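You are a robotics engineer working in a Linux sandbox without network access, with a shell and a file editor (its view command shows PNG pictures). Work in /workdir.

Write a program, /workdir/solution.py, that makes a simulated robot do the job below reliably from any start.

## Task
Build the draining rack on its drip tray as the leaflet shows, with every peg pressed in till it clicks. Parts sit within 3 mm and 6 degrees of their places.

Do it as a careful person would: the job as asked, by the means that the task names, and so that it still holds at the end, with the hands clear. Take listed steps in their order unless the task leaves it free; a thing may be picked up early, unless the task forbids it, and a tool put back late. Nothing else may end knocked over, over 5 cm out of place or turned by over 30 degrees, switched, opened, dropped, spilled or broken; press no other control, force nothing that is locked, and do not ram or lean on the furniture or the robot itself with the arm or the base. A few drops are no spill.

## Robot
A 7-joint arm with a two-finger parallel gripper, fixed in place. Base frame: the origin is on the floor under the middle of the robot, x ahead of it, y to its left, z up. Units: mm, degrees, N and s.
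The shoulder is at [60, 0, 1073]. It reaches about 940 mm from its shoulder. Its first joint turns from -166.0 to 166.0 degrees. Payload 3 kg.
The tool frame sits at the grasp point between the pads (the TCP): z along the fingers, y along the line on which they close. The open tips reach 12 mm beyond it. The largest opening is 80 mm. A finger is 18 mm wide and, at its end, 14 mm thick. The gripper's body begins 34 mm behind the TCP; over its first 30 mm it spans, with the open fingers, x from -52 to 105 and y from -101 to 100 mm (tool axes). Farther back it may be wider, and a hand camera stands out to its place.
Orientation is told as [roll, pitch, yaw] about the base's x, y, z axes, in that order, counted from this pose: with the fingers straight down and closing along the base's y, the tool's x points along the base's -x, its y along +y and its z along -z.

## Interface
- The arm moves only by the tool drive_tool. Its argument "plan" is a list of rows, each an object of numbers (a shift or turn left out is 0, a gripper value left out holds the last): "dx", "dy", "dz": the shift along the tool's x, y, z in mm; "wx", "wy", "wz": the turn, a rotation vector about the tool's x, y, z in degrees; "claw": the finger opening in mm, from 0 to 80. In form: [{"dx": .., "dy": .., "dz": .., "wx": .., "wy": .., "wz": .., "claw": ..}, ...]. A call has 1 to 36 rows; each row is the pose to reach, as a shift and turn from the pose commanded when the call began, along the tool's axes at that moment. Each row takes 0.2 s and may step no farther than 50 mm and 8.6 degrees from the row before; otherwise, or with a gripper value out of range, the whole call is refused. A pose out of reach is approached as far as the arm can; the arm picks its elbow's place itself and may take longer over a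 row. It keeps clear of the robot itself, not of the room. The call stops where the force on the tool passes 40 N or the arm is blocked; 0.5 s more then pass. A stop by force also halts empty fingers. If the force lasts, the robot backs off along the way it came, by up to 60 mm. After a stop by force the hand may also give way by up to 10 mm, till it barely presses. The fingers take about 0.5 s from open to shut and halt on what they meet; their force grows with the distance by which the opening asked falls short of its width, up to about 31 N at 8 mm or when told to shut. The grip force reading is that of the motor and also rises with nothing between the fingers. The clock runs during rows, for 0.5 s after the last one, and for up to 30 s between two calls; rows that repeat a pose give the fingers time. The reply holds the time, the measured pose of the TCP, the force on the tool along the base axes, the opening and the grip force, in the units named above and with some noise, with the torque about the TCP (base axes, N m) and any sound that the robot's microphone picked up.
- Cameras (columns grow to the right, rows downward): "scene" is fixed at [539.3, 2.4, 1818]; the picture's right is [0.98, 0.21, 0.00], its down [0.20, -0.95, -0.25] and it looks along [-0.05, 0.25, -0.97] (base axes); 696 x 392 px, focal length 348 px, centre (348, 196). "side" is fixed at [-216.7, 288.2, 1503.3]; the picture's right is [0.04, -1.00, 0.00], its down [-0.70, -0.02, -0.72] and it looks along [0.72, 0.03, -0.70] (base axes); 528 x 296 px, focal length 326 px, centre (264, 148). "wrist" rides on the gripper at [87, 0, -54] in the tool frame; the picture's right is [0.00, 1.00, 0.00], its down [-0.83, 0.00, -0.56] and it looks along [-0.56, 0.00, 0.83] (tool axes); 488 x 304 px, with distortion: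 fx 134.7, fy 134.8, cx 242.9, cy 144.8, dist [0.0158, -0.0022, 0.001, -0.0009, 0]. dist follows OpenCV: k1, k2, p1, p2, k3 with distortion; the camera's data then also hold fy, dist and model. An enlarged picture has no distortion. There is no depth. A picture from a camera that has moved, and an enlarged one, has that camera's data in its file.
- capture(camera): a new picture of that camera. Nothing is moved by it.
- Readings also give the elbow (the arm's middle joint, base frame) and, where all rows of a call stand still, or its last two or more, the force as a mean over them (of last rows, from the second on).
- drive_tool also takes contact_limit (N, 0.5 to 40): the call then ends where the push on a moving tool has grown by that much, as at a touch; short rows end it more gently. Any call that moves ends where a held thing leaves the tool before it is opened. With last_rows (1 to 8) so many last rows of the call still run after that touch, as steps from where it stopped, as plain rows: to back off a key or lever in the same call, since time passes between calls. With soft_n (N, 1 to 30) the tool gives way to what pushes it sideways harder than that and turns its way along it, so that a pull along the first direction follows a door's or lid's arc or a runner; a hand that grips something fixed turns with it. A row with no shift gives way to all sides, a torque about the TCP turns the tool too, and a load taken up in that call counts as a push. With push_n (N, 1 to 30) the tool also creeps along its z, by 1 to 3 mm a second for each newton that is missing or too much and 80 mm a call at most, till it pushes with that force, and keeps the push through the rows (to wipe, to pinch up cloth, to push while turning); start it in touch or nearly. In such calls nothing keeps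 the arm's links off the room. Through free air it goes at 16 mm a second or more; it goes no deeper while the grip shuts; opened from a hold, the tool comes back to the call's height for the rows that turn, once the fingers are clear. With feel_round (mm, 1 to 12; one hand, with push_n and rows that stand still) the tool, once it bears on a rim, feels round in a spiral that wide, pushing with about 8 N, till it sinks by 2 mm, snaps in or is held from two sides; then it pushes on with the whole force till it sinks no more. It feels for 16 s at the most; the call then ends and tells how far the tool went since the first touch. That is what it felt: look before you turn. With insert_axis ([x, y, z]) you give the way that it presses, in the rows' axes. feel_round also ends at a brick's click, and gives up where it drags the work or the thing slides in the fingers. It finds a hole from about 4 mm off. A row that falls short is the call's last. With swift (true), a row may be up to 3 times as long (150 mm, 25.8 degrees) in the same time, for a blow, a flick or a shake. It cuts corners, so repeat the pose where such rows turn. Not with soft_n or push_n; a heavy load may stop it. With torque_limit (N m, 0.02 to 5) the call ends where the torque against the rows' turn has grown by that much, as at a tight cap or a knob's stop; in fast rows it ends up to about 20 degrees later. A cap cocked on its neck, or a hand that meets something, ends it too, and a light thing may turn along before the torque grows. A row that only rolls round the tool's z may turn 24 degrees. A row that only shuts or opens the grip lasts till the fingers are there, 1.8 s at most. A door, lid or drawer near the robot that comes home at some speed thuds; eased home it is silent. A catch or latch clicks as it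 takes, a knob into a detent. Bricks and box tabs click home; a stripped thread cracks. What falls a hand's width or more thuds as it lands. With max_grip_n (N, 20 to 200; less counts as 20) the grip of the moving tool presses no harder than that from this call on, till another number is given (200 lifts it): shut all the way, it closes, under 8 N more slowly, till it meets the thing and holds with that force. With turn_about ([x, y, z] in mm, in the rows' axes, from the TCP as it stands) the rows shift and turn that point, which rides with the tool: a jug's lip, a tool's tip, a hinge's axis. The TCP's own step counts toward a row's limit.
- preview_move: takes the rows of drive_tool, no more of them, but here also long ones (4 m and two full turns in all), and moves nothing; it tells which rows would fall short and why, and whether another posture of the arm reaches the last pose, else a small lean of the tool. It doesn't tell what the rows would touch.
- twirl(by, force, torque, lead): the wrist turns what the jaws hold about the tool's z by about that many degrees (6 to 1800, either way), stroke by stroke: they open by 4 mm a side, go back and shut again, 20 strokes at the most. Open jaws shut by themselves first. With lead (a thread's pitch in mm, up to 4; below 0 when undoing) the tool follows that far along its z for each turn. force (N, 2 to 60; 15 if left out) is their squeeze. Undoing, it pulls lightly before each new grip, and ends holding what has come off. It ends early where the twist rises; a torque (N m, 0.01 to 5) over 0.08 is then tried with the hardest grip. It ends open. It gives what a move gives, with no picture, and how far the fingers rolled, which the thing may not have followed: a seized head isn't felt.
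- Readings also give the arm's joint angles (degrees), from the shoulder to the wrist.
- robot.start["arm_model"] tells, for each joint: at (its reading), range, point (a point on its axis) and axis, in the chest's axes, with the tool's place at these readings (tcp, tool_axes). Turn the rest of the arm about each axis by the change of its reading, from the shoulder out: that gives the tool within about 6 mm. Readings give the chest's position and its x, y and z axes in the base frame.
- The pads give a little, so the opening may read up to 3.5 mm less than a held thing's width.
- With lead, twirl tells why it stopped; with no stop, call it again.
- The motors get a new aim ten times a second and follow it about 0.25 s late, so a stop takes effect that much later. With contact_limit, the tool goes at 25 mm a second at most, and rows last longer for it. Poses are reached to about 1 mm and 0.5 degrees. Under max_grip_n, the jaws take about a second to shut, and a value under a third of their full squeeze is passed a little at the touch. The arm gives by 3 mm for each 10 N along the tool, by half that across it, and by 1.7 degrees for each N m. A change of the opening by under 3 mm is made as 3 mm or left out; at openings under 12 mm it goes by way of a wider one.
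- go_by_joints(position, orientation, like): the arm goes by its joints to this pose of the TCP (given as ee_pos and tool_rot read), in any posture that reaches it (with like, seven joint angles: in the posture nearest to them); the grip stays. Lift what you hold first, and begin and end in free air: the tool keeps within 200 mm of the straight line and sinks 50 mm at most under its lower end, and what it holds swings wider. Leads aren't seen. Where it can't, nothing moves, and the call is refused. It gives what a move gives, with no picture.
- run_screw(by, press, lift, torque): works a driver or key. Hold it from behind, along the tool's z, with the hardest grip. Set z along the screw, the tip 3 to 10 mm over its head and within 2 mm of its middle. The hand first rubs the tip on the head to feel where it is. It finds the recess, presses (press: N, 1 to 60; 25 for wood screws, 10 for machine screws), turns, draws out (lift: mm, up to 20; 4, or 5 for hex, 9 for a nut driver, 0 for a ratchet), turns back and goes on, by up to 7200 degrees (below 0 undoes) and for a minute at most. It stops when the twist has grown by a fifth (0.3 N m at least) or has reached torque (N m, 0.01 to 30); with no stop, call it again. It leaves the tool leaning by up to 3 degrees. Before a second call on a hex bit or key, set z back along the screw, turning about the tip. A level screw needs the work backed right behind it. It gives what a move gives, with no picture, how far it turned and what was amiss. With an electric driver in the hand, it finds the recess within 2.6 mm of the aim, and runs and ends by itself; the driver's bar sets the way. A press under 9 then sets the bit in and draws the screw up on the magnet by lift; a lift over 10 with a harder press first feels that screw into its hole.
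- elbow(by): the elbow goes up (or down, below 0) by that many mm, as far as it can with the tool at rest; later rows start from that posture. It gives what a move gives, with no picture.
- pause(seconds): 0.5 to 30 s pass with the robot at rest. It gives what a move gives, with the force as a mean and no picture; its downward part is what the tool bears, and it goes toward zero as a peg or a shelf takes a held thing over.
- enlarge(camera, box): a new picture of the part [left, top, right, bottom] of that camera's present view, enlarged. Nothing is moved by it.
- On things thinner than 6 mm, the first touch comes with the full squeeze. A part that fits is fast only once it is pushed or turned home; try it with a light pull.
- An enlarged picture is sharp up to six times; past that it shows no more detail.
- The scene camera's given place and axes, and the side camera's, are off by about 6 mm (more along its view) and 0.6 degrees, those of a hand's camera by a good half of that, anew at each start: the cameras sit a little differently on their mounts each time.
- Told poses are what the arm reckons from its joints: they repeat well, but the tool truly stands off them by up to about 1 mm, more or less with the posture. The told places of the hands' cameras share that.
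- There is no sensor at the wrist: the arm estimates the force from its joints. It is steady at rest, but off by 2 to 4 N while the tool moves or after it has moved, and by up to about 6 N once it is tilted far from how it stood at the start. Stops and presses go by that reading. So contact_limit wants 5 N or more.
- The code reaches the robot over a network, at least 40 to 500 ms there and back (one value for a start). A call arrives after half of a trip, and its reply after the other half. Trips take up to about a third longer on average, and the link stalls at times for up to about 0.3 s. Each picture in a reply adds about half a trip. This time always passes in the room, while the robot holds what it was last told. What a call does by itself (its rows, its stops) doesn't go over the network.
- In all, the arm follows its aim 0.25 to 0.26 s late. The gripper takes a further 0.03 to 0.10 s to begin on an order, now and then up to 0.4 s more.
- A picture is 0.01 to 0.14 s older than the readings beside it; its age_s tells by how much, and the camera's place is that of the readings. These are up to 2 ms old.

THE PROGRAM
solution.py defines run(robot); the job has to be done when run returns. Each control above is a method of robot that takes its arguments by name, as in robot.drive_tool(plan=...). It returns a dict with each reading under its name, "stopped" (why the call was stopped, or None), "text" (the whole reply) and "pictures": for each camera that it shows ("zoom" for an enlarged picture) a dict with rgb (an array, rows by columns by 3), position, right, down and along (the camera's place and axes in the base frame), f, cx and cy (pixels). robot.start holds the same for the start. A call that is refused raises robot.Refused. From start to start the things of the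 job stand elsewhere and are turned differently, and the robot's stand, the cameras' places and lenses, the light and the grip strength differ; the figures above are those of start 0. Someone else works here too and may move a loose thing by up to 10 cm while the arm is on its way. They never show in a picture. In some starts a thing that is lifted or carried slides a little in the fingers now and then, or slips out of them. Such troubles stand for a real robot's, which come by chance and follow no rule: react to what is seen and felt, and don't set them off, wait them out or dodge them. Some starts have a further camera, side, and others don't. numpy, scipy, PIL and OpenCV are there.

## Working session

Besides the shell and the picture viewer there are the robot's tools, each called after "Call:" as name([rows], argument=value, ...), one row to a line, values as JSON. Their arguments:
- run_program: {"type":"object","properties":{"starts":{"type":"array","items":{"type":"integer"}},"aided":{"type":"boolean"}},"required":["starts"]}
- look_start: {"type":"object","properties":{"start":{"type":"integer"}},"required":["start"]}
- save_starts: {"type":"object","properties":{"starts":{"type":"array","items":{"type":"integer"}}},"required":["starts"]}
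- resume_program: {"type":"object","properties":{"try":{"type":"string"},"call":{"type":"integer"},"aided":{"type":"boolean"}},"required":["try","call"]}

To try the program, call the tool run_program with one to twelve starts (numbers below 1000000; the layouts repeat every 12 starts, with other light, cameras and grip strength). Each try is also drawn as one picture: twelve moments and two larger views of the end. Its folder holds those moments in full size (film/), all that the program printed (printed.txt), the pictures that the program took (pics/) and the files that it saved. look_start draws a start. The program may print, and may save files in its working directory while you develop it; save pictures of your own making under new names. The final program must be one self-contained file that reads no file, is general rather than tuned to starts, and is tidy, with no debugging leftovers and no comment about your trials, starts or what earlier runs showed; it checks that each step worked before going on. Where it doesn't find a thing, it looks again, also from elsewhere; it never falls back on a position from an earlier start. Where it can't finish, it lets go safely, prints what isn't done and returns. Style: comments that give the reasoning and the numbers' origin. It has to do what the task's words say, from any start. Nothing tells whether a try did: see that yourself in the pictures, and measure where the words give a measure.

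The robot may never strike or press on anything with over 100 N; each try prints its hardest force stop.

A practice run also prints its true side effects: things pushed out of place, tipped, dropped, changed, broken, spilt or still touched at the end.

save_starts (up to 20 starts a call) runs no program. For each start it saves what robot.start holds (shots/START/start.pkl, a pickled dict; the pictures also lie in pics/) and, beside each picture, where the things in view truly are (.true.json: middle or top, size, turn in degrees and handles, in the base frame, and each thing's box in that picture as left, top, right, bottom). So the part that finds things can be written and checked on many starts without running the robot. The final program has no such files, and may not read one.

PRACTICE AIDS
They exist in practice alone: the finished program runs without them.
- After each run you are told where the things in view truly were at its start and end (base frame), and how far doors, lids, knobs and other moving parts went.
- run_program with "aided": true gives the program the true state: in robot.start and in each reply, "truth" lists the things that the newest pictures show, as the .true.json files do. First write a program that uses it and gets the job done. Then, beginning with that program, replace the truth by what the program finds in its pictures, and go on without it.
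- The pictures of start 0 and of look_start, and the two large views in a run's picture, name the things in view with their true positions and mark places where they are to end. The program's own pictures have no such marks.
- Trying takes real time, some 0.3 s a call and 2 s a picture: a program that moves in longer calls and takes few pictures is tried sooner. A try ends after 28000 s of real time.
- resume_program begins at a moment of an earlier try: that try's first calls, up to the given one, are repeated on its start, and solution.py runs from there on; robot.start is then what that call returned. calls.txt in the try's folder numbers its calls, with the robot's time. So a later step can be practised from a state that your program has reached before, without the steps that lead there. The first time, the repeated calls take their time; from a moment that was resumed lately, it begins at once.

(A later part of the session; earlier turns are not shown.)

```bash
cd /workdir && sed -n 340,660p src/p5_job.py
```

```text
        arm.grip(0)
        if arm.state["stopped"]:  # tips that drag on the bench can jam
            arm.slide(1.2 * Z)
            arm.grip(0)
        if not plan.width - 3.5 < arm.width < plan.width + 2:  # the pads give by up to 3.5
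            arm.grip(plan.opening)
            raise Trouble("the fingers did not close on it as they should")
        offset = (inv(arm.pose) @ plan.pick)[:3, 3] * (1, 0, 1)  # across the pads it has been centred
        arm.holding, self.load = True, (part, pose(offset) @ plan.in_hand)

    def check_hold(self):
        """Sees how the part truly sits in the fingers."""
        part, in_hand = self.load
        expected = self.arm.pose @ in_hand
        view = self.shoot(apply(expected, part.kind.shape.skin(8)))
        view.cover()
        T, match = measure_hold(view, part.kind, expected)
        self.load = part, inv(view.tool) @ T
        return view

    def tool_for(self, target):
        """The tool's pose for having the held part at the target."""
        part, in_hand = self.load
        tool = target @ inv(in_hand)
        cost = Planner(self.arm, self.room(part)).rate(raised(tool, 2)[None], np.array([self.arm.width + 6]))
        if np.isinf(cost[0]):
            raise Trouble("it has slid too far in the fingers")
        return tool

    def line_up(self, target, height):
        """Carries the part to so high above a pose. Gives the tool's pose for having it there."""
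        self.arm.slide(25 * Z)  # slowly out of whatever it stands in; the holder is 20 deep
        self.travel(raised(target @ inv(self.load[1]), height + 20))
        self.check_hold()
        tool = self.tool_for(target)
        if norm(turn_of(tool @ inv(self.arm.pose))) > 5:
            self.travel(raised(tool, height + 20))
        self.arm.settle(raised(tool, height))
        return tool

    def let_go(self, opening):
        arm, (part, in_hand) = self.arm, self.load
        if arm.push > 6:  # the arm gives by 0.3 mm for each newton, and would spring down
            arm.slide(0.3 * (arm.push - 3) * Z)
        part.pose, self.load = arm.pose @ in_hand, None
        arm.grip(opening)
        arm.slide(Planner(arm, self.room(part)).run_up(arm.pose, opening))

    def put_down(self, target):
        """Stands or lays the part on the board, lowering it till it touches."""
        self.line_up(target, 10)
        self.arm.slide(-18 * Z, 6, stride=3)
        self.let_go(min(80, self.arm.width + 24))

    def shove(self, part, start, shift):
        """Pushes a lying peg along with the shut fingers."""
        arm = self.arm
        self.travel(raised(start, 35), 0)
        arm.settle(raised(start, 25))
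        if arm.slide(-25 * Z, 8, stride=5):
            raise Trouble("the fingers met something")
        self.jostled = True
        before = arm.pose
        arm.slide(shift, 10, stride=8)
        part.pose = pose((arm.pose - before)[:3, 3] - 4 * shift / norm(shift)) @ part.pose
        arm.slide(-3 * shift / norm(shift))

    def bear_down(self, tool, short, force):
        """Steps down till there is a click, a push of this force, or the tool is so far short of this pose.

        Steps of 2.5 mm add 8 N at most. They push straighter than push_n does, and unlike a stop at a
        touch, after which the hand gives way, they tell the true depth. Gives the height left over.
        """
        arm = self.arm
        for _ in range(24):
            if arm.clicked or arm.pose[2, 3] - tool[2, 3] < short or arm.push > force:
                break
            arm.slide(-2.5 * Z)
        return arm.pose[2, 3] - tool[2, 3]

    def set_in(self, seat):
        """Lowers a part that fits loosely into its seat, feeling for the way in if it meets an edge."""
        arm, entry = self.arm, self.load[0].kind.entry
        for _ in range(3):
            tool = self.line_up(self.target(seat), entry + 7)
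            unloaded = arm.push
            arm.slide((tool[2, 3] - 4 - arm.aim[2, 3]) * Z, 8, stride=5)
            proud = self.bear_down(tool, 2, unloaded + 9)
            if proud > 4:  # edges are met 7 mm or more over the seat
                self.jostled = True
                arm.drive([pose()] * 5, push_n=10, feel_round=5, insert_axis=(-arm.pose[2, :3]).tolist())
                proud = self.bear_down(tool, 2, unloaded + 9)
            if proud <= 4:
                return self.let_go(min(80, arm.width + Planner.RELEASE))
            arm.slide(max(0, entry - 15 - proud) * Z)
        raise Trouble("it would not go in")

    def press_in(self, seat):
        """Presses the held peg into its hole; with a hand that leans too much, only stands it in there.

        Its chamfer finds the hole from 2 mm off. Feeling round would tilt it in the fingers, so after a
        miss the aim is put right by a picture. A peg that hangs on its chamfer pops in at about 10 N,
        its catch takes 15 N, and at about 23 N it slides in the fingers.
        """
        arm, (part, in_hand), target = self.arm, self.load, self.target(seat)
        entry, tool = part.kind.entry, target @ inv(in_hand)
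        offset = part.kind.foot(part.pose) - part.kind.foot(target)
        if norm(offset[:2]) < 4 and offset[2] < entry - 3:  # it stands in its hole already, maybe askew
            arm.go(raised(tool, max(offset[2], 5)))
        else:
            tool = self.line_up(target, entry + 4)
        straight = angle(tool[:3, 2], -Z) < Planner.PRESS_LEAN
        for attempt in range(8):
            unloaded = arm.push
            # The catch begins 5 mm short of the seat.
            if self.bear_down(tool, 7, unloaded + 15) < entry - 6 and straight:
                self.bear_down(tool, -6, unloaded + 24)
            if arm.clicked:
                break
            view = self.check_hold()
            held = arm.pose @ self.load[1]
            proud = held[2, 3] - target[2, 3]
            if proud < 2.5 and part.strayed:
                self.load = part, self.load[1] @ UPSIDE_DOWN
                raise Trouble("it met no catch, so it is upside down")
            if proud < entry - 6:
                break
            held, aim = measure_miss(view, part.kind, held, target, self.carrier(seat))
            self.load = part, inv(arm.pose) @ held
            arm.slide((arm.pose[2, 3] + 4 - arm.aim[2, 3]) * Z)
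            # Where pictures don't help, ever wider random tries do.
            tool = self.tool_for(pose(self.rng.normal(0, 0.3 * attempt, 3) * (1, 1, 0)) @ aim)
            arm.settle(raised(tool, entry + 4))
        else:
            raise Trouble("its hole was not found")
        self.let_go(arm.width + Planner.RELEASE)
        if straight and not arm.clicked:
            raise Trouble("it did not click")

    def is_seated(self, part, seat):
        """Whether the part is seen, from any of three sides, within the task's 3 mm and 6 degrees of its seat."""
        self.track_tray()
        shape, target = DIVIDER_TOP if part.kind is DIVIDER else part.kind.shape, self.target(seat)
        for yaw in (0, 60, -60):
            views = self.look(part, target, yaw)
            # Pictures tell height least well: it counts as seated unless a freer fit is clearly better.
            T, match = fit_pose(views, shape, target, np.diag((1.5, 1.5, 0.1, 0.4, 0.4, 1)), (2.5, 1.5, 1))
            high, high_match = fit_pose(views, shape, raised(target, 3), np.diag((1.5, 1.5, 3, 2, 2, 1)))
            if high_match.support > match.support + 0.08:
                T, match = high, high_match
            if is_there(views, shape, T, match):
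                part.pose = T
                if norm((T - target)[:3, 3]) < 3 and angle(T[:3, 2], Z) < 5:
                    return True
        return False

    def free_hand(self):
        """After trouble: puts a held part down on the nearest free spot, or else right where it is."""
        arm = self.arm
        if arm.holding:
            part, in_hand = self.load
            part.pose = arm.pose @ in_hand
            with suppress(Trouble):
                self.put_down(Planner(arm, self.room(part)).parking(part, in_hand, arm.width))
        if arm.holding:
            with suppress(Trouble):
                arm.slide((self.tray[2, 3] + TABLE_Z - arm.pose[2, 3]) * Z, 6, stride=2)
                self.let_go(min(80, arm.width + 24))
        if self.load:  # it fell, somewhere under the hand
            part, in_hand = self.load
            T = arm.pose @ in_hand
            part.pose, self.load = raised(T, -self.room(part).lift(T, part.kind.shape.skin(8))), None

    # ---- the job

    def insert(self, part, seat):
        """Puts the held part into its seat. Tells whether it is home, and not just stood there."""
        if part.kind.clicks:
            self.press_in(seat)
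            return self.arm.clicked
        self.set_in(seat)
        if not self.is_seated(part, seat):
            raise Trouble("it is not seen in its place")
        return True

    def book(self, part, seat):
        """Notes that the part is home."""
        seat.part, part.seated, self.arm.clicked = part, True, False
        if part.kind.clicks:
            part.pose = self.target(seat)
        if part.kind is PEG:  # from now on it is a piece of its rail
            rail = seat.on[0].part
            rail.kind = RAILS[RAILS.index(rail.kind) + 1]
            self.parts.remove(part)

    def bring(self, part, seat=None, avoid=()):
        """Brings a part into its seat, or else aside, trying again after trouble. False: there is no way to."""
        failures = 0
        for _ in range(30):
            try:
                self.track_tray()
                self.locate(part)
                target = seat and self.target(seat)
                if seat and self.arm.clicked and norm((part.pose - target)[:3, 3]) < 4:
                    return True  # it went home in the very move that went wrong
                self.arm.clicked = False
                self.notice_changes(part)
                planner = Planner(self.arm, self.room(part))
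                plan = planner.plan(part, target, avoid, self.rng if failures > 1 else None)
                if plan is None:
                    stroke = planner.shove(part)
                    if stroke is None:
                        return False
                    self.shove(part, *stroke)
                    continue
                self.take(part, plan)
                part.seated = part.blocked = False
                if not plan.final:
                    self.put_down(plan.target)
                if seat is None or plan.final and self.insert(part, seat):
                    return True
            except Trouble as trouble:
                print(f"{part.kind.name}: {trouble}")
                self.free_hand()
                self.jostled |= self.on_tray(part)
                failures += 1
                if failures == 10:
                    break
        raise Trouble(f"a {part.kind.name} could not be brought to its place")

    def resting_on(self, part):
        """The parts that sit loosely on this one."""
        return [seat.part for seat in self.seats
                if seat.filled and not seat.kind.clicks and any(under.part is part for under in seat.on)]

    def obstacles(self, part, target):
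        """As few parts as will do that have to go for this one to get to the target, the uppermost first."""
        def feasible(gone):
            planner = Planner(self.arm, HeightMap(self.tray, [p for p in self.others(part) if p not in gone]))
            return planner.plan(part, target) is not None or planner.shove(part) is not None

        seated = [seat.part for seat in self.seats if seat.filled and not seat.kind.clicks]
        gone = seated + [other for other in self.others(part) if not other.seated]
        if not feasible(gone):
            raise Trouble(f"there is no way to take a {part.kind.name}")
        for other in list(gone):  # what is built already is the first to be let off
            rest = [third for third in gone if third is not other]
            far = min(norm((other.pose - T)[:2, 3]) for T in (part.pose, target)) > 400
            if not any(other in self.resting_on(third) for third in rest) and (far or feasible(rest)):
                gone = rest
        return gone[::-1]

    def make_way(self, part, seat):
        """Puts aside what keeps the hand from a part; if that was built already, then the part as well."""
        target = self.target(seat)
        obstacles = self.obstacles(part, target)
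        dismantled = any(other.seated for other in obstacles)
        for other in obstacles:
            if not self.resting_on(other):
                self.bring(other, avoid=(part.pose[:3, 3], target[:3, 3]))
        if dismantled:
            self.bring(part)

    def choose(self, seat):
        """The part for a seat. One that fell on the tray comes first, as every further peg hems it in more;
        then upright ones, which leaves room to turn the others over."""
        owned = [other.part for other in self.seats]
        free = [part for part in self.parts if part.kind is seat.kind and part not in owned]
        return seat.part or min(free, key=lambda part: (not self.on_tray(part), part.blocked, part.pose[2, 2] < 0.9))

    def fill_seats(self):
        """Always goes on with the first empty seat, so what had to come off again is put back in its turn."""
        for _ in range(len(self.seats) + 20):
            seat = next((seat for seat in self.seats if not seat.filled), None)
            if seat is None:
                return
            part = self.choose(seat)
            if self.resting_on(part):
                self.bring(self.resting_on(part)[-1])
            elif self.bring(part, seat):
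                self.book(part, seat)
            else:
                part.blocked = True
                if self.on_tray(part) or self.choose(seat).blocked:  # else its fellows go first, and make room
                    self.make_way(part, seat)

    def inspect(self):
        """Looks once more at the parts that only their weight holds in place. Tells whether all are there."""
        for seat in self.seats:
            if seat.filled and not seat.kind.clicks:
                seat.part.seated = self.is_seated(seat.part, seat)
        return all(seat.filled for seat in self.seats)

    def build(self):
        self.find_tray()
        self.find_parts()
        for _ in range(2):
            self.fill_seats()
            if self.inspect():
                return

    def withdraw(self):
        self.free_hand()
        if self.tray is not None:
            self.hover(self.tray[:3, 3], 300, ahead=-150)

    def report(self):
        empty = Counter(seat.kind.name for seat in self.seats if not seat.filled)
        if not empty:
            return "The rack is built, and every peg has clicked."
        return "Not in place: " + ", ".join(f"{count} x {name}" for name, count in empty.items())


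def run(robot):
    job = Job(robot)
    for stage in (job.build, job.withdraw):
        try:
            stage()
        except (Trouble, robot.Refused) as trouble:
            print(f"Stopped: {trouble}")
    print(job.report())
```

Call:
run_program(starts=[3600,3604,3611,4801,4805,4810], aided=true)

```text
start 3600: the program ran to its end; ended at 867 s after 752 calls; force stops 1, the hardest at 40 N; side effects: none; picture: runs/024_start3600/film.png
truly, at the start (base frame, mm): short bearer middle [463.0, 209.0, 758.0], turned -41.0 degrees; short bearer middle [412.0, 467.0, 758.0], turned -129.0 degrees; peg rail middle [332.0, 516.0, 758.0], turned 45.0 degrees; peg rail middle [227.0, 596.0, 740.0], turned 45.0 degrees; cutlery pot middle [573.0, 44.0, 790.0], turned 45.0 degrees; cutlery divider middle [855.0, -1.0, 799.0], turned -140.0 degrees; plate peg middle [643.0, 49.0, 785.0], turned -45.0 degrees; plate peg middle [682.0, 88.0, 785.0], turned -45.0 degrees; plate peg middle [721.0, 127.0, 785.0], turned -45.0 degrees; plate peg middle [760.0, 166.0, 785.0], turned -45.0 degrees; plate peg middle [679.0, 14.0, 785.0], turned -45.0 degrees; plate peg middle [718.0, 53.0, 785.0], turned -45.0 degrees; plate peg middle [757.0, 92.0, 785.0], turned -45.0 degrees; plate peg middle [796.0, 131.0, 785.0], turned -45.0 degrees; tall glass peg middle [799.0, 205.0, 810.0], turned -45.0 degrees; tall glass peg middle [834.0, 170.0, 810.0], turned -45.0 degrees
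truly, at the end (base frame, mm): short bearer middle [600.0, 271.0, 765.0], turned 45.0 degrees; short bearer middle [469.0, 401.0, 765.0], turned -135.0 degrees; peg rail middle [564.0, 366.0, 777.0], turned -45.0 degrees; peg rail middle [505.0, 307.0, 777.0], turned -45.0 degrees; cutlery pot middle [687.0, 246.0, 797.0], turned 40.0 degrees; cutlery divider middle [687.0, 245.0, 810.0], turned -137.0 degrees; plate peg middle [520.0, 411.0, 816.0], turned -4.0 degrees; plate peg middle [579.0, 352.0, 815.0], turned 53.0 degrees; plate peg middle [460.0, 352.0, 815.0], turned -4.0 degrees; plate peg middle [520.0, 292.0, 815.0], turned 30.0 degrees; plate peg middle [550.0, 381.0, 815.0], turned -91.0 degrees; plate peg middle [609.0, 322.0, 815.0], turned -78.0 degrees; plate peg middle [490.0, 322.0, 815.0], turned 6.0 degrees; plate peg middle [550.0, 263.0, 815.0], turned 105.0 degrees; tall glass peg middle [601.0, 192.0, 817.0], turned -9.0 degrees; tall glass peg middle [636.0, 158.0, 817.0], turned -57.0 degrees
rail: it slipped out of the fingers
plate peg: it did not click
plate peg: it slipped out of the fingers
tall peg: it slipped out of the fingers
The rack is built, and every peg has clicked.

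start 3604: the program ran to its end; ended at 925 s after 698 calls; force stops 0; side effects: none; picture: runs/024_start3604/film.png
truly, at the start (base frame, mm): short bearer middle [356.0, 687.0, 758.0], turned 50.0 degrees; short bearer middle [359.0, 470.0, 758.0], turned 42.0 degrees; peg rail middle [368.0, 552.0, 758.0], turned 45.0 degrees; peg rail middle [329.0, 590.0, 758.0], turned 45.0 degrees; cutlery pot middle [947.0, 103.0, 790.0], turned 141.0 degrees; cutlery divider middle [863.0, 75.0, 799.0], turned -102.0 degrees; plate peg middle [679.0, 85.0, 785.0], turned -45.0 degrees; plate peg middle [718.0, 124.0, 785.0], turned -45.0 degrees; plate peg middle [757.0, 163.0, 785.0], turned -45.0 degrees; plate peg middle [796.0, 202.0, 785.0], turned -45.0 degrees; plate peg middle [714.0, 49.0, 785.0], turned -45.0 degrees; plate peg middle [753.0, 88.0, 785.0], turned -45.0 degrees; plate peg middle [792.0, 127.0, 785.0], turned -45.0 degrees; plate peg middle [831.0, 166.0, 785.0], turned -45.0 degrees; tall glass peg middle [834.0, 240.0, 810.0], turned -45.0 degrees; tall glass peg middle [870.0, 205.0, 810.0], turned -45.0 degrees
truly, at the end (base frame, mm): short bearer middle [505.0, 437.0, 765.0], turned 45.0 degrees; short bearer middle [635.0, 307.0, 765.0], turned 45.0 degrees; peg rail middle [600.0, 401.0, 777.0], turned -45.0 degrees; peg rail middle [540.0, 343.0, 777.0], turned -45.0 degrees; cutlery pot middle [724.0, 281.0, 797.0], turned 74.0 degrees; cutlery divider middle [724.0, 281.0, 810.0], turned -44.0 degrees; plate peg middle [555.0, 446.0, 815.0], turned -6.0 degrees; plate peg middle [615.0, 387.0, 815.0], turned -60.0 degrees; plate peg middle [496.0, 387.0, 815.0], turned -13.0 degrees; plate peg middle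 [555.0, 328.0, 815.0], turned 60.0 degrees; plate peg middle [585.0, 416.0, 815.0], turned 156.0 degrees; plate peg middle [644.0, 357.0, 815.0], turned -65.0 degrees; plate peg middle [525.0, 358.0, 815.0], turned 21.0 degrees; plate peg middle [585.0, 298.0, 815.0], turned -163.0 degrees; tall glass peg middle [637.0, 226.0, 817.0], turned -31.0 degrees; tall glass peg middle [671.0, 192.0, 817.0], turned -59.0 degrees
plate peg: it slipped out of the fingers
plate peg: it slipped out of the fingers
plate peg: it slipped out of the fingers
plate peg: it slipped out of the fingers
The rack is built, and every peg has clicked.

start 3611: the program ran to its end; ended at 759 s after 683 calls; force stops 0; side effects: none; picture: runs/024_start3611/film.png
truly, at the start (base frame, mm): short bearer middle [327.0, 269.0, 758.0], turned -56.0 degrees; short bearer middle [295.0, 409.0, 758.0], turned -133.0 degrees; peg rail middle [297.0, 481.0, 758.0], turned 45.0 degrees; peg rail middle [190.0, 537.0, 756.0], turned 77.0 degrees; cutlery pot middle [702.0, -122.0, 790.0], turned 165.0 degrees; cutlery divider middle [769.0, -30.0, 799.0], turned -18.0 degrees; plate peg middle [608.0, 14.0, 785.0], turned -45.0 degrees; plate peg middle [647.0, 53.0, 785.0], turned -45.0 degrees; plate peg middle [686.0, 92.0, 785.0], turned -45.0 degrees; plate peg middle [725.0, 131.0, 785.0], turned -45.0 degrees; plate peg middle [643.0, -21.0, 785.0], turned -45.0 degrees; plate peg middle [682.0, 18.0, 785.0], turned -45.0 degrees; plate peg middle [721.0, 57.0, 785.0], turned -45.0 degrees; plate peg middle [760.0, 95.0, 785.0], turned -45.0 degrees; tall glass peg middle [764.0, 170.0, 810.0], turned -45.0 degrees; tall glass peg middle [799.0, 134.0, 810.0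], turned -45.0 degrees
truly, at the end (base frame, mm): short bearer middle [564.0, 235.0, 765.0], turned -135.0 degrees; short bearer middle [434.0, 365.0, 765.0], turned -135.0 degrees; peg rail middle [529.0, 329.0, 777.0], turned -45.0 degrees; peg rail middle [469.0, 269.0, 777.0], turned -45.0 degrees; cutlery pot middle [653.0, 209.0, 797.0], turned -155.0 degrees; cutlery divider middle [653.0, 208.0, 810.0], turned 45.0 degrees; plate peg middle [484.0, 374.0, 815.0], turned 0.0 degrees; plate peg middle [544.0, 315.0, 815.0], turned 26.0 degrees; plate peg middle [424.0, 314.0, 815.0], turned 37.0 degrees; plate peg middle [484.0, 255.0, 815.0], turned 33.0 degrees; plate peg middle [514.0, 344.0, 815.0], turned 97.0 degrees; plate peg middle [574.0, 285.0, 815.0], turned -61.0 degrees; plate peg middle [454.0, 284.0, 815.0], turned -124.0 degrees; plate peg middle [513.0, 225.0, 815.0], turned -7.0 degrees; tall glass peg middle [566.0, 155.0, 817.0], turned -43.0 degrees; tall glass peg middle [708.0, 79.0, 752.0], turned 141.0 degrees
plate peg: it slipped out of the fingers
pot: it slipped out of the fingers
tall peg: it slipped out of the fingers
Stopped: there is no way to take a tall peg
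Not in place: 1 x tall peg

start 4801: the program ran to its end; ended at 1714 s after 1215 calls; force stops 0; side effects: none; picture: runs/024_start4801/film.png
truly, at the start (base frame, mm): short bearer middle [325.0, 566.0, 758.0], turned 45.0 degrees; short bearer middle [286.0, 605.0, 758.0], turned 45.0 degrees; peg rail middle [262.0, 658.0, 758.0], turned 45.0 degrees; peg rail middle [145.0, 665.0, 758.0], turned -107.0 degrees; cutlery pot middle [873.0, 253.0, 790.0], turned 102.0 degrees; cutlery divider middle [711.0, 166.0, 799.0], turned 122.0 degrees; plate peg middle [573.0, 191.0, 785.0], turned -45.0 degrees; plate peg middle [612.0, 230.0, 785.0], turned -45.0 degrees; plate peg middle [651.0, 269.0, 785.0], turned -45.0 degrees; plate peg middle [689.0, 308.0, 785.0], turned -45.0 degrees; plate peg middle [608.0, 156.0, 785.0], turned -45.0 degrees; plate peg middle [647.0, 194.0, 785.0], turned -45.0 degrees; plate peg middle [686.0, 233.0, 785.0], turned -45.0 degrees; plate peg middle [725.0, 272.0, 785.0], turned -45.0 degrees; tall glass peg middle [728.0, 346.0, 810.0], turned -45.0 degrees; tall glass peg middle [764.0, 311.0, 810.0], turned -45.0 degrees
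truly, at the end (base frame, mm): short bearer middle [532.0, 418.0, 765.0], turned 47.0 degrees; short bearer middle [399.0, 545.0, 765.0], turned 47.0 degrees; peg rail middle [494.0, 512.0, 777.0], turned 137.0 degrees; peg rail middle [437.0, 451.0, 777.0], turned -43.0 degrees; cutlery pot middle [622.0, 395.0, 797.0], turned 105.0 degrees; cutlery divider middle [620.0, 394.0, 810.0], turned -134.0 degrees; plate peg middle [482.0, 408.0, 815.0], turned 4.0 degrees; plate peg middle [479.0, 527.0, 815.0], turned 42.0 degrees; plate peg middle [540.0, 469.0, 815.0], turned 23.0 degrees; plate peg middle [421.0, 466.0, 815.0], turned 35.0 degrees; plate peg middle [449.0, 555.0, 815.0], turned -9.0 degrees; plate peg middle [510.0, 498.0, 815.0], turned 13.0 degrees; plate peg middle [391.0, 495.0, 816.0], turned -47.0 degrees; plate peg middle [452.0, 437.0, 815.0], turned 58.0 degrees; tall glass peg middle [572.0, 305.0, 817.0], turned -148.0 degrees; tall glass peg middle [537.0, 338.0, 817.0], turned -39.0 degrees
plate peg: it slipped out of the fingers
plate peg: it slipped out of the fingers
plate peg: it slipped out of the fingers
plate peg: it slipped out of the fingers
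plate peg: the arm did not get there
plate peg: it slipped out of the fingers
pot: it slipped out of the fingers
divider: it slipped out of the fingers
tall peg: it slipped out of the fingers
divider: it was not found
The rack is built, and every peg has clicked.

start 4805: the program ran to its end; ended at 1725 s after 1107 calls; force stops 0; side effects: none; picture: runs/024_start4805/film.png
truly, at the start (base frame, mm): short bearer middle [342.0, 250.0, 758.0], turned 143.0 degrees; short bearer middle [251.0, 499.0, 758.0], turned 45.0 degrees; peg rail middle [197.0, 520.0, 758.0], turned 46.0 degrees; peg rail middle [122.0, 624.0, 743.0], turned -136.0 degrees; cutlery pot middle [827.0, 90.0, 790.0], turned -90.0 degrees; cutlery divider middle [801.0, -51.0, 749.0], turned -147.0 degrees; plate peg middle [537.0, 85.0, 785.0], turned -45.0 degrees; plate peg middle [576.0, 124.0, 785.0], turned -45.0 degrees; plate peg middle [615.0, 163.0, 785.0], turned -45.0 degrees; plate peg middle [654.0, 202.0, 785.0], turned -45.0 degrees; plate peg middle [573.0, 49.0, 785.0], turned -45.0 degrees; plate peg middle [612.0, 88.0, 785.0], turned -45.0 degrees; plate peg middle [651.0, 127.0, 785.0], turned -45.0 degrees; plate peg middle [689.0, 166.0, 785.0], turned -45.0 degrees; tall glass peg middle [693.0, 240.0, 810.0], turned -45.0 degrees; tall glass peg middle [728.0, 205.0, 810.0], turned -45.0 degrees
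truly, at the end (base frame, mm): short bearer middle [362.0, 436.0, 765.0], turned -135.0 degrees; short bearer middle [493.0, 306.0, 765.0], turned 45.0 degrees; peg rail middle [148.0, 590.0, 755.0], turned -1.0 degrees; peg rail middle [397.0, 341.0, 777.0], turned -45.0 degrees; cutlery pot middle [827.0, 90.0, 790.0], turned -90.0 degrees; cutlery divider middle [801.0, -51.0, 749.0], turned -147.0 degrees; plate peg middle [210.0, 551.0, 755.0], turned 179.0 degrees; plate peg middle [276.0, 539.0, 751.0], turned 136.0 degrees; plate peg middle [86.0, 546.0, 756.0], turned -175.0 degrees; plate peg middle [157.0, 545.0, 762.0], turned 0.0 degrees; plate peg middle [168.0, 551.0, 755.0], turned 179.0 degrees; plate peg middle [126.0, 552.0, 754.0], turned -176.0 degrees; plate peg middle [510.0, 520.0, 747.0], turned 119.0 degrees; plate peg middle [689.0, 166.0, 785.0], turned -45.0 degrees; tall glass peg middle [693.0, 240.0, 810.0], turned -45.0 degrees; tall glass peg middle [728.0, 205.0, 810.0], turned -45.0 degrees
rail: it is not seen in its place
rail: it is not seen in its place
rail: it is not seen in its place
plate peg: it slipped out of the fingers
plate peg: it slipped out of the fingers
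plate peg: it did not click
plate peg: it slipped out of the fingers
plate peg: it slipped out of the fingers
plate peg: it did not click
plate peg: the fingers met something
plate peg: the fingers met something
plate peg: the fingers met something
plate peg: the fingers met something
plate peg: the fingers met something
plate peg: the fingers met something
plate peg: the fingers met something
plate peg: the fingers met something
plate peg: the fingers met something
Stopped: a plate peg could not be brought to its place
Not in place: 5 x plate peg, 1 x pot, 1 x divider, 2 x tall peg

start 4810: the program ran to its end; ended at 734 s after 640 calls; force stops 0; side effects: none; picture: runs/024_start4810/film.png
truly, at the start (base frame, mm): short bearer middle [361.0, 389.0, 758.0], turned 45.0 degrees; short bearer middle [322.0, 428.0, 758.0], turned 45.0 degrees; peg rail middle [297.0, 481.0, 758.0], turned 45.0 degrees; peg rail middle [258.0, 520.0, 758.0], turned 45.0 degrees; cutlery pot middle [817.0, -59.0, 790.0], turned 60.0 degrees; cutlery divider middle [665.0, -93.0, 799.0], turned -89.0 degrees; plate peg middle [608.0, 14.0, 785.0], turned -45.0 degrees; plate peg middle [647.0, 53.0, 785.0], turned -45.0 degrees; plate peg middle [686.0, 92.0, 785.0], turned -45.0 degrees; plate peg middle [725.0, 131.0, 785.0], turned -45.0 degrees; plate peg middle [643.0, -21.0, 785.0], turned -45.0 degrees; plate peg middle [682.0, 18.0, 785.0], turned -45.0 degrees; plate peg middle [721.0, 57.0, 785.0], turned -45.0 degrees; plate peg middle [760.0, 95.0, 785.0], turned -45.0 degrees; tall glass peg middle [764.0, 170.0, 810.0], turned -45.0 degrees; tall glass peg middle [799.0, 134.0, 810.0], turned -45.0 degrees
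truly, at the end (base frame, mm): short bearer middle [434.0, 366.0, 765.0], turned 45.0 degrees; short bearer middle [564.0, 236.0, 765.0], turned 45.0 degrees; peg rail middle [529.0, 331.0, 777.0], turned -45.0 degrees; peg rail middle [470.0, 271.0, 777.0], turned -45.0 degrees; cutlery pot middle [817.0, -59.0, 790.0], turned 60.0 degrees; cutlery divider middle [665.0, -93.0, 799.0], turned -89.0 degrees; plate peg middle [449.0, 354.0, 776.0], turned 0.0 degrees; plate peg middle [514.0, 346.0, 815.0], turned -64.0 degrees; plate peg middle [544.0, 317.0, 815.0], turned -67.0 degrees; plate peg middle [425.0, 316.0, 815.0], turned 48.0 degrees; plate peg middle [485.0, 376.0, 815.0], turned -59.0 degrees; plate peg middle [658.0, 62.0, 767.0], turned 27.0 degrees; plate peg middle [574.0, 287.0, 815.0], turned -78.0 degrees; plate peg middle [455.0, 287.0, 815.0], turned -66.0 degrees; tall glass peg middle [764.0, 170.0, 810.0], turned -45.0 degrees; tall glass peg middle [799.0, 134.0, 810.0], turned -45.0 degrees
bearer: it slipped out of the fingers
plate peg: it slipped out of the fingers
plate peg: it was not found
plate peg: it was not found
plate peg: it slipped out of the fingers
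Stopped: there is no way to take a plate peg
Not in place: 2 x plate peg, 1 x pot, 1 x divider, 2 x tall peg
```

```bash
cd /workdir && cat dev/lg.sh; dev/lg.sh 024_start4805 0 330 "BRING|DROP|TROUBLE|OBST|SHOVE|PLAN|TRAY|see rail|hold|TOUCH" 190 | tail -70
```

```text
#!/bin/sh
# lg.sh RUN FROM TO [pattern] : compact log lines between two call numbers
awk -v a=$2 -v b=$3 '$1>=a && $1<=b' /workdir/runs/$1/log.txt | grep -E "${4:-.}" | sed -E "s/ +/ /g; s/^ ?([0-9]+) [0-9]+/\1/; s/-0\.0/0/g; s/([0-9])\.0([],])/\1\2/g; s/plate peg/peg/g; s/\['contact_limit'\]/cl/; s/_(platepeg|hold|rail|tray|miss|end|bearer|pot|divider|tallpeg)$//; s/, /,/g" | cut -c1-${5:-150}
42 see rail True [-267.7 -59.2 6.1] up[0,0,1] s0.98 d0.98 n1337 c0.86 ERR[ 0.2 0.8 -0.1] tilt 0/0 v003
46 see rail True [-395.3 -38.5 -9. ] up[0,0,1] s0.88 d0.91 n1468 c0.64 ERR[ 0. 1.9 -0.1] tilt 0/0 v004
54 BRING bearer seat 0
59 PLAN bearer lean 0>0 grip [-0. 0. 3.] open 44 FINAL [92. 0. 13.] up[0,0,1]
70 hold d [-0.4 -0.1 -0.1] [-0. 0. 0.1] s0.93 d0.88 fits1 n 351 w 19.5 ERR[ 1. 0.8 -0.9] tilt 0/1 EXP[ 0.7 0.6 -0.9] tilt 0/1 v008
72 cl z 767.6 F [-1.1,0,0] w 19.5 ['TOUCH']
79 BRING bearer seat 1
84 PLAN bearer lean 0>0 grip [-0. 0. 8.] open 44 FINAL [-92. 0. 13.] up[0,0,1]
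95 hold d [-0. 0.1 -0.4] [0. 0.3 0.3] s0.92 d0.85 fits1 n 359 w 19.5 ERR[-0.5 0.3 -0. ] tilt 0/0 EXP[-0.5 0.2 -0.4] tilt 0/0 v011
97 cl z 779.2 F [1.3,-0.9,-0.7] w 19.5 ['TOUCH']
106 BRING rail seat 2
110 see rail True [-267.7 -59.1 6. ] up[0,0,1] s0.96 d0.97 n1321 c0.85 ERR[ 0.2 0.8 -0.1] tilt 0/0 v013
111 PLAN rail lean 0>0 grip [ 0. -0. 3.] open 44 FINAL [-0. 42.5 25. ] up[0,0,1]
122 hold d [-0. -0.9 0.8] [-0.1 -0.5 0. ] s1.00 d0.99 fits1 n 388 w 19.8 ERR[-0.2 1.7 -0.7] tilt 0/0 EXP[-0.8 1. 0.1] tilt 0/0 v014
125 cl z 779.8 F [-1,-0.8,0.5] w 19.8 ['TOUCH']
132 see rail True [-0.2 42.6 25. ] up[0,0.01,1] s0.94 d0.95 n1773 c0.79 ERR[-0.1 0.6 -0.2] tilt 0/0 v015
132 BRING rail seat 3
136 see rail True [-394.8 -38.6 -9. ] up[0,0,1] s0.82 d0.90 n1496 c0.66 ERR[ 0.3 1.5 -0.1] tilt 0/0 v016
137 PLAN rail lean 0>0 grip [ 0. -0. 16.] open 44 FINAL [ 0. -42.5 25. ] up[0,0,1]
147 hold d [ 0. -1. 0.2] [-0.1 -0.1 -0.2] s0.49 d0.45 fits76 n 417 w 19.8 ERR[ 44.4 -41.9 -0.2] tilt 0/0 EXP[ 43.7 -42.6 0.1] tilt 0/0 v017
156 see rail False [ 0.2 -42.8 25. ] up[01,0,1] s0.39 d0.34 n1792 c0.37 ERR[ 43.6 -43.8 -4.1] tilt 0/8 v018
160 see rail False [ 0.1 -41.8 24.8] up[07,01,1] s0.51 d0.39 n1357 c0.40 ERR[ 44.2 -43. -4.4] tilt 4/8 v019
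164 see rail True [ -0. -42.6 21. ] up[-0.14,0.01,0.99] s0.77 d0.59 n1205 c0.58 ERR[ 43.5 -43.6 -8.2] tilt 8/8 v020
164 TROUBLE ('it is not seen in its place',) [ 5.2 -97.1 201.4] up[0,0.01,-1] [11.9,-12.2,33.7,149.7,10.5,40.6,51.4] ['0.77']
168 TRAY [-0. 0. 0.] ['0.97'] v021
172 see rail True [-20.5 -42. 22.6] up[-0.15,0.01,0.99] s0.79 d0.62 n1777 c0.68 ERR[ 29.6 -28.6 -6.5] tilt 9/8 v022
173 PLAN rail lean 9>0 grip [ 0. -0. 3.] open 44 FINAL [ 0. -42.5 25. ] up[0,0,1]
185 hold d [-0.3 -0.7 -0.2] [-0.1 -0.2 -0.1] s0.67 d0.63 fits76 n 392 w 19.8 ERR[ 30.6 -28.6 0.1] tilt 0/0 EXP[ 30.3 -29.2 -0. ] tilt 0/0 v023
187 cl z 785.1 F [-0.2,0.2,-0.8] w 19.8 ['TOUCH']
197 TRAY [-0. 0. 0.] ['0.95'] v024
201 see rail True [ 0.5 -42.6 22.1] up[-0.12,0.01,0.99] s0.70 d0.56 n1797 c0.65 ERR[ 28.9 -28.9 -5. ] tilt 7/7 v025
205 see rail True [ 0.4 -42.1 22.3] up[-0.13,0.01,0.99] s0.78 d0.61 n1330 c0.62 ERR[ 29.3 -28.5 -4.8] tilt 7/7 v026
209 see rail True [ -0.1 -43. 22.3] up[-0.13,0.01,0.99] s0.86 d0.71 n1252 c0.70 ERR[ 28.2 -28.7 -4.9] tilt 7/7 v027
209 TROUBLE ('it is not seen in its place',) [ 4.3 -98.3 201.5] up[0,0,-1] [36.3,-10.5,8.8,149.8,2.2,40.4,57.8] ['0.86']
213 TRAY [-0. 0. 0.] ['0.95'] v028
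217 see rail True [ 0.4 -42.3 21.5] up[-0.13,0.01,0.99] s0.81 d0.66 n1772 c0.66 ERR[ 29.1 -28.6 -5.6] tilt 7/7 v029
218 PLAN rail lean 7>0 grip [ 0. -0. 3.] open 44 FINAL [ 0. -42.5 25. ] up[0,0,1]
230 hold d [-0.1 -0.8 -0.6] [-0.1 0.2 -0.1] s0.67 d0.65 fits76 n 385 w 19.8 ERR[ 29.5 -28.8 0.7] tilt 0/1 EXP[ 29. -29.4 0.1] tilt 0/1 v030
239 TRAY [-0. 0. 0.] ['0.96'] v031
243 see rail True [ 0.2 -42.2 22. ] up[-0.13,0.01,0.99] s0.78 d0.61 n1789 c0.67 ERR[ 29. -28.4 -5.1] tilt 7/7 v032
247 see rail True [ 0.3 -41.5 22.3] up[-0.13,0.01,0.99] s0.76 d0.60 n1324 c0.60 ERR[ 29.5 -28. -4.8] tilt 7/7 v033
251 see rail True [ -0.4 -42.4 22.2] up[-0.13,0.01,0.99] s0.87 d0.70 n1251 c0.68 ERR[ 28.4 -28.1 -4.9] tilt 7/7 v034
251 TROUBLE ('it is not seen in its place',) [ 5.1 -98.2 201.6] up[0,0,-1] [65.3,-11,-21,149.7,-6.3,40.5,63.8] ['0.87']
255 TRAY [-0. 0. 0.] ['0.95'] v035
259 see rail True [ 0.2 -41.6 20.5] up[-0.13,01,-0.99] s0.83 d0.66 n1403 c0.63 ERR[ 29.4 -28. -6.6] tilt 172/7 v036
260 PLAN rail lean 22>60 grip [ 0. -0. -13.] open 44 VIA [-225. 10. 105.] up[-1,0,0]
273 hold d [ 0. -1.3 -0.1] [ 0.1 0. -0.4] s0.64 d0.51 fits76 n 372 w 19.5 ERR[ -0.9 2.4 -42.2] tilt 90/89 EXP[ -1. 1.1 -42.2] tilt 90/89 v037
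284 TRAY [-0. 0. 0.] ['0.96'] v038
289 see rail True [-223.6 10.5 105. ] up[-1,0,0] s0.90 d0.86 n910 c0.57 ERR[-0.3 0.5 -0.1] tilt 90/90 v039
290 PLAN rail lean 75>15 grip [-0. 0. 3.] open 44 FINAL [ 0. -42.5 25. ] up[0,0,1]
304 hold d [-0.8 -0.7 -0.2] [-0.1 -0.2 0.3] s0.99 d0.99 fits1 n 342 w 19.8 ERR[0.1 1.2 0.2] tilt 0/0 EXP[0.2 0.1 0.1] tilt 0/0 v040
306 cl z 779.6 F [-1.8,0.1,-0.9] w 19.8 ['TOUCH']
313 see rail True [ -0.4 -42.8 25. ] up[0,0,1] s0.95 d0.95 n1771 c0.81 ERR[ 0.2 0.6 -0.2] tilt 0/0 v041
313 BRING peg seat 4
318 PLAN peg lean 10>10 grip [-0. -0. 12.] open 36 FINAL [-63.2 42.4 63. ] up[0,0,1]
329 hold d [-0.1 -0.1 -0.2] [-0. -0.1 -0. ] s0.89 d0.70 fits1 n 57 w 11.1 ERR[-0.3 0.2 0.3] tilt 0/0 EXP[-0.4 0.2 0.1] tilt 0/0 v043
```

View /workdir/runs/024_start4805/film.png

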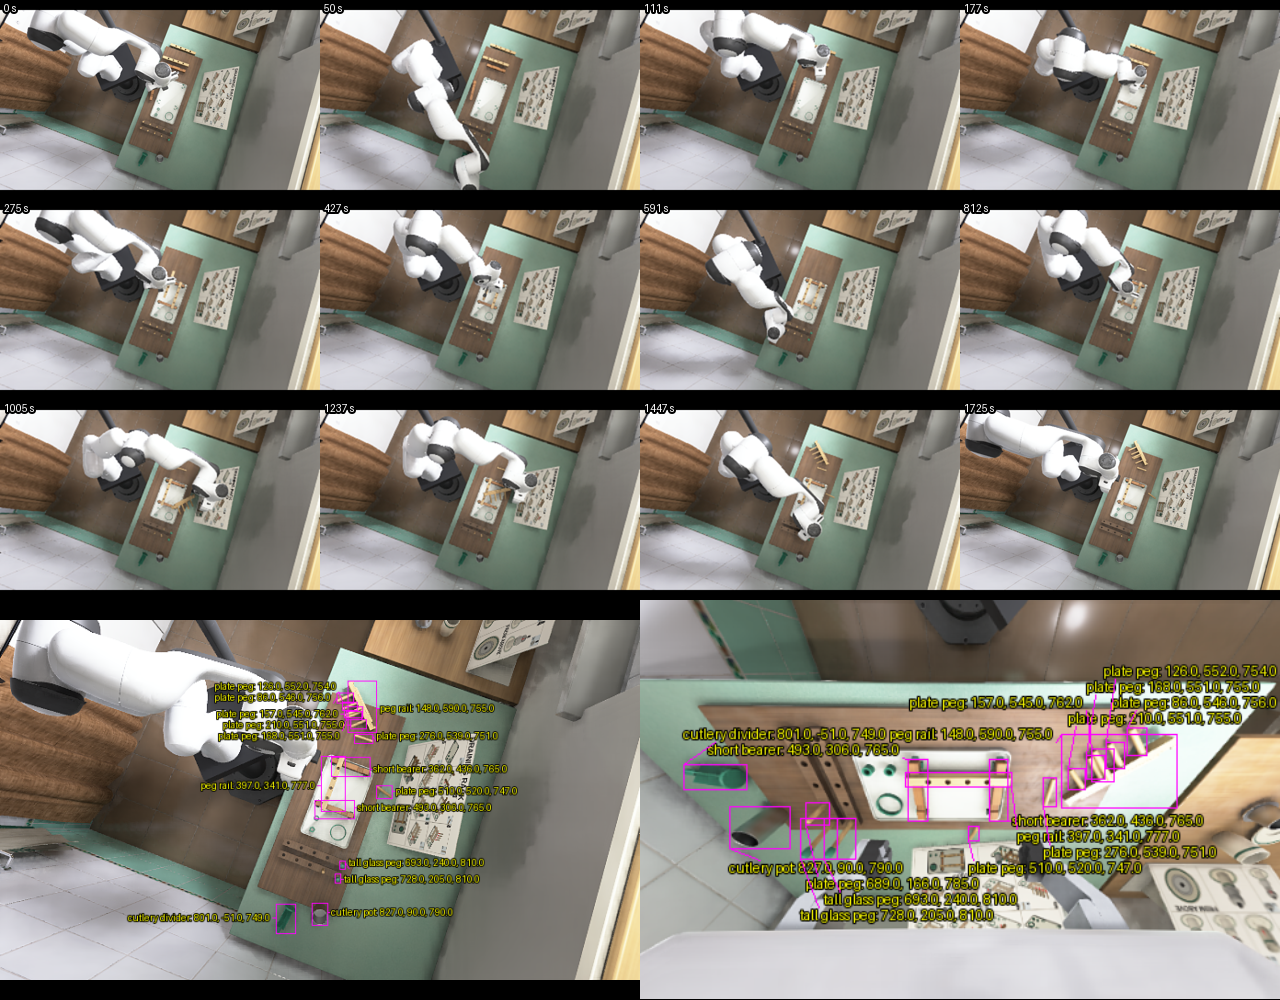

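```bash
cd /workdir && dev/lg.sh 024_start4805 132 156 "." 200; cat dev/mont.py; cd runs/024_start4805; python3 ../../dev/mont.py /tmp/m.jpg 2 700 v016* v017* v018* v022* v023* v029*; sed -n 137,150p calls.txt | cut -c1-200; ls pics | sed -n 60,75p
```

```text
132 see rail True [-0.2 42.6 25. ] up[0,0.01,1] s0.94 d0.95 n1773 c0.79 ERR[-0.1 0.6 -0.2] tilt 0/0 v015
132 BRING rail seat 3
136 see rail True [-394.8 -38.6 -9. ] up[0,0,1] s0.82 d0.90 n1496 c0.66 ERR[ 0.3 1.5 -0.1] tilt 0/0 v016
137 PLAN rail lean 0>0 grip [ 0. -0. 16.] open 44 FINAL [ 0. -42.5 25. ] up[0,0,1]
147 hold d [ 0. -1. 0.2] [-0.1 -0.1 -0.2] s0.49 d0.45 fits76 n 417 w 19.8 ERR[ 44.4 -41.9 -0.2] tilt 0/0 EXP[ 43.7 -42.6 0.1] tilt 0/0 v017
156 see rail False [ 0.2 -42.8 25. ] up[01,0,1] s0.39 d0.34 n1792 c0.37 ERR[ 43.6 -43.8 -4.1] tilt 0/8 v018
import cv2,numpy as np,sys
# usage: mont.py out cols width files...
out,cols,w=sys.argv[1],int(sys.argv[2]),int(sys.argv[3])
ims=[]
for f in sys.argv[4:]:
    im=cv2.imread(f); h=int(round(im.shape[0]*w/im.shape[1]))
    im=cv2.resize(im,(w,h),interpolation=cv2.INTER_AREA if w<im.shape[1] else cv2.INTER_CUBIC)
    cv2.putText(im,f.split('/')[-1][:-4],(4,14),0,0.45,(0,0,255),1)
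    ims.append(im)
H=max(i.shape[0] for i in ims)
ims=[cv2.copyMakeBorder(i,0,H-i.shape[0],0,0,cv2.BORDER_CONSTANT) for i in ims]
while len(ims)%cols: ims.append(np.zeros_like(ims[0]))
cv2.imwrite(out,np.vstack([np.hstack(ims[r:r+cols]) for r in range(0,len(ims),cols)]))
137 230.0 s enlarge
138 232.6 s drive_tool
139 234.1 s drive_tool
140 234.4 s enlarge
141 235.7 s drive_tool
142 237.8 s drive_tool
143 239.3 s drive_tool
144 240.8 s drive_tool
145 242.8 s drive_tool
146 246.9 s drive_tool
147 247.3 s enlarge
148 250.0 s drive_tool
149 251.9 s drive_tool
150 253.8 s drive_tool
067_zoom.png
070_zoom.json
070_zoom.png
072_zoom.json
072_zoom.png
073_zoom.json
073_zoom.png
077_zoom.json
077_zoom.png
087_zoom.json
087_zoom.png
095_zoom.json
095_zoom.png
097_zoom.json
097_zoom.png
1005_zoom.json
```

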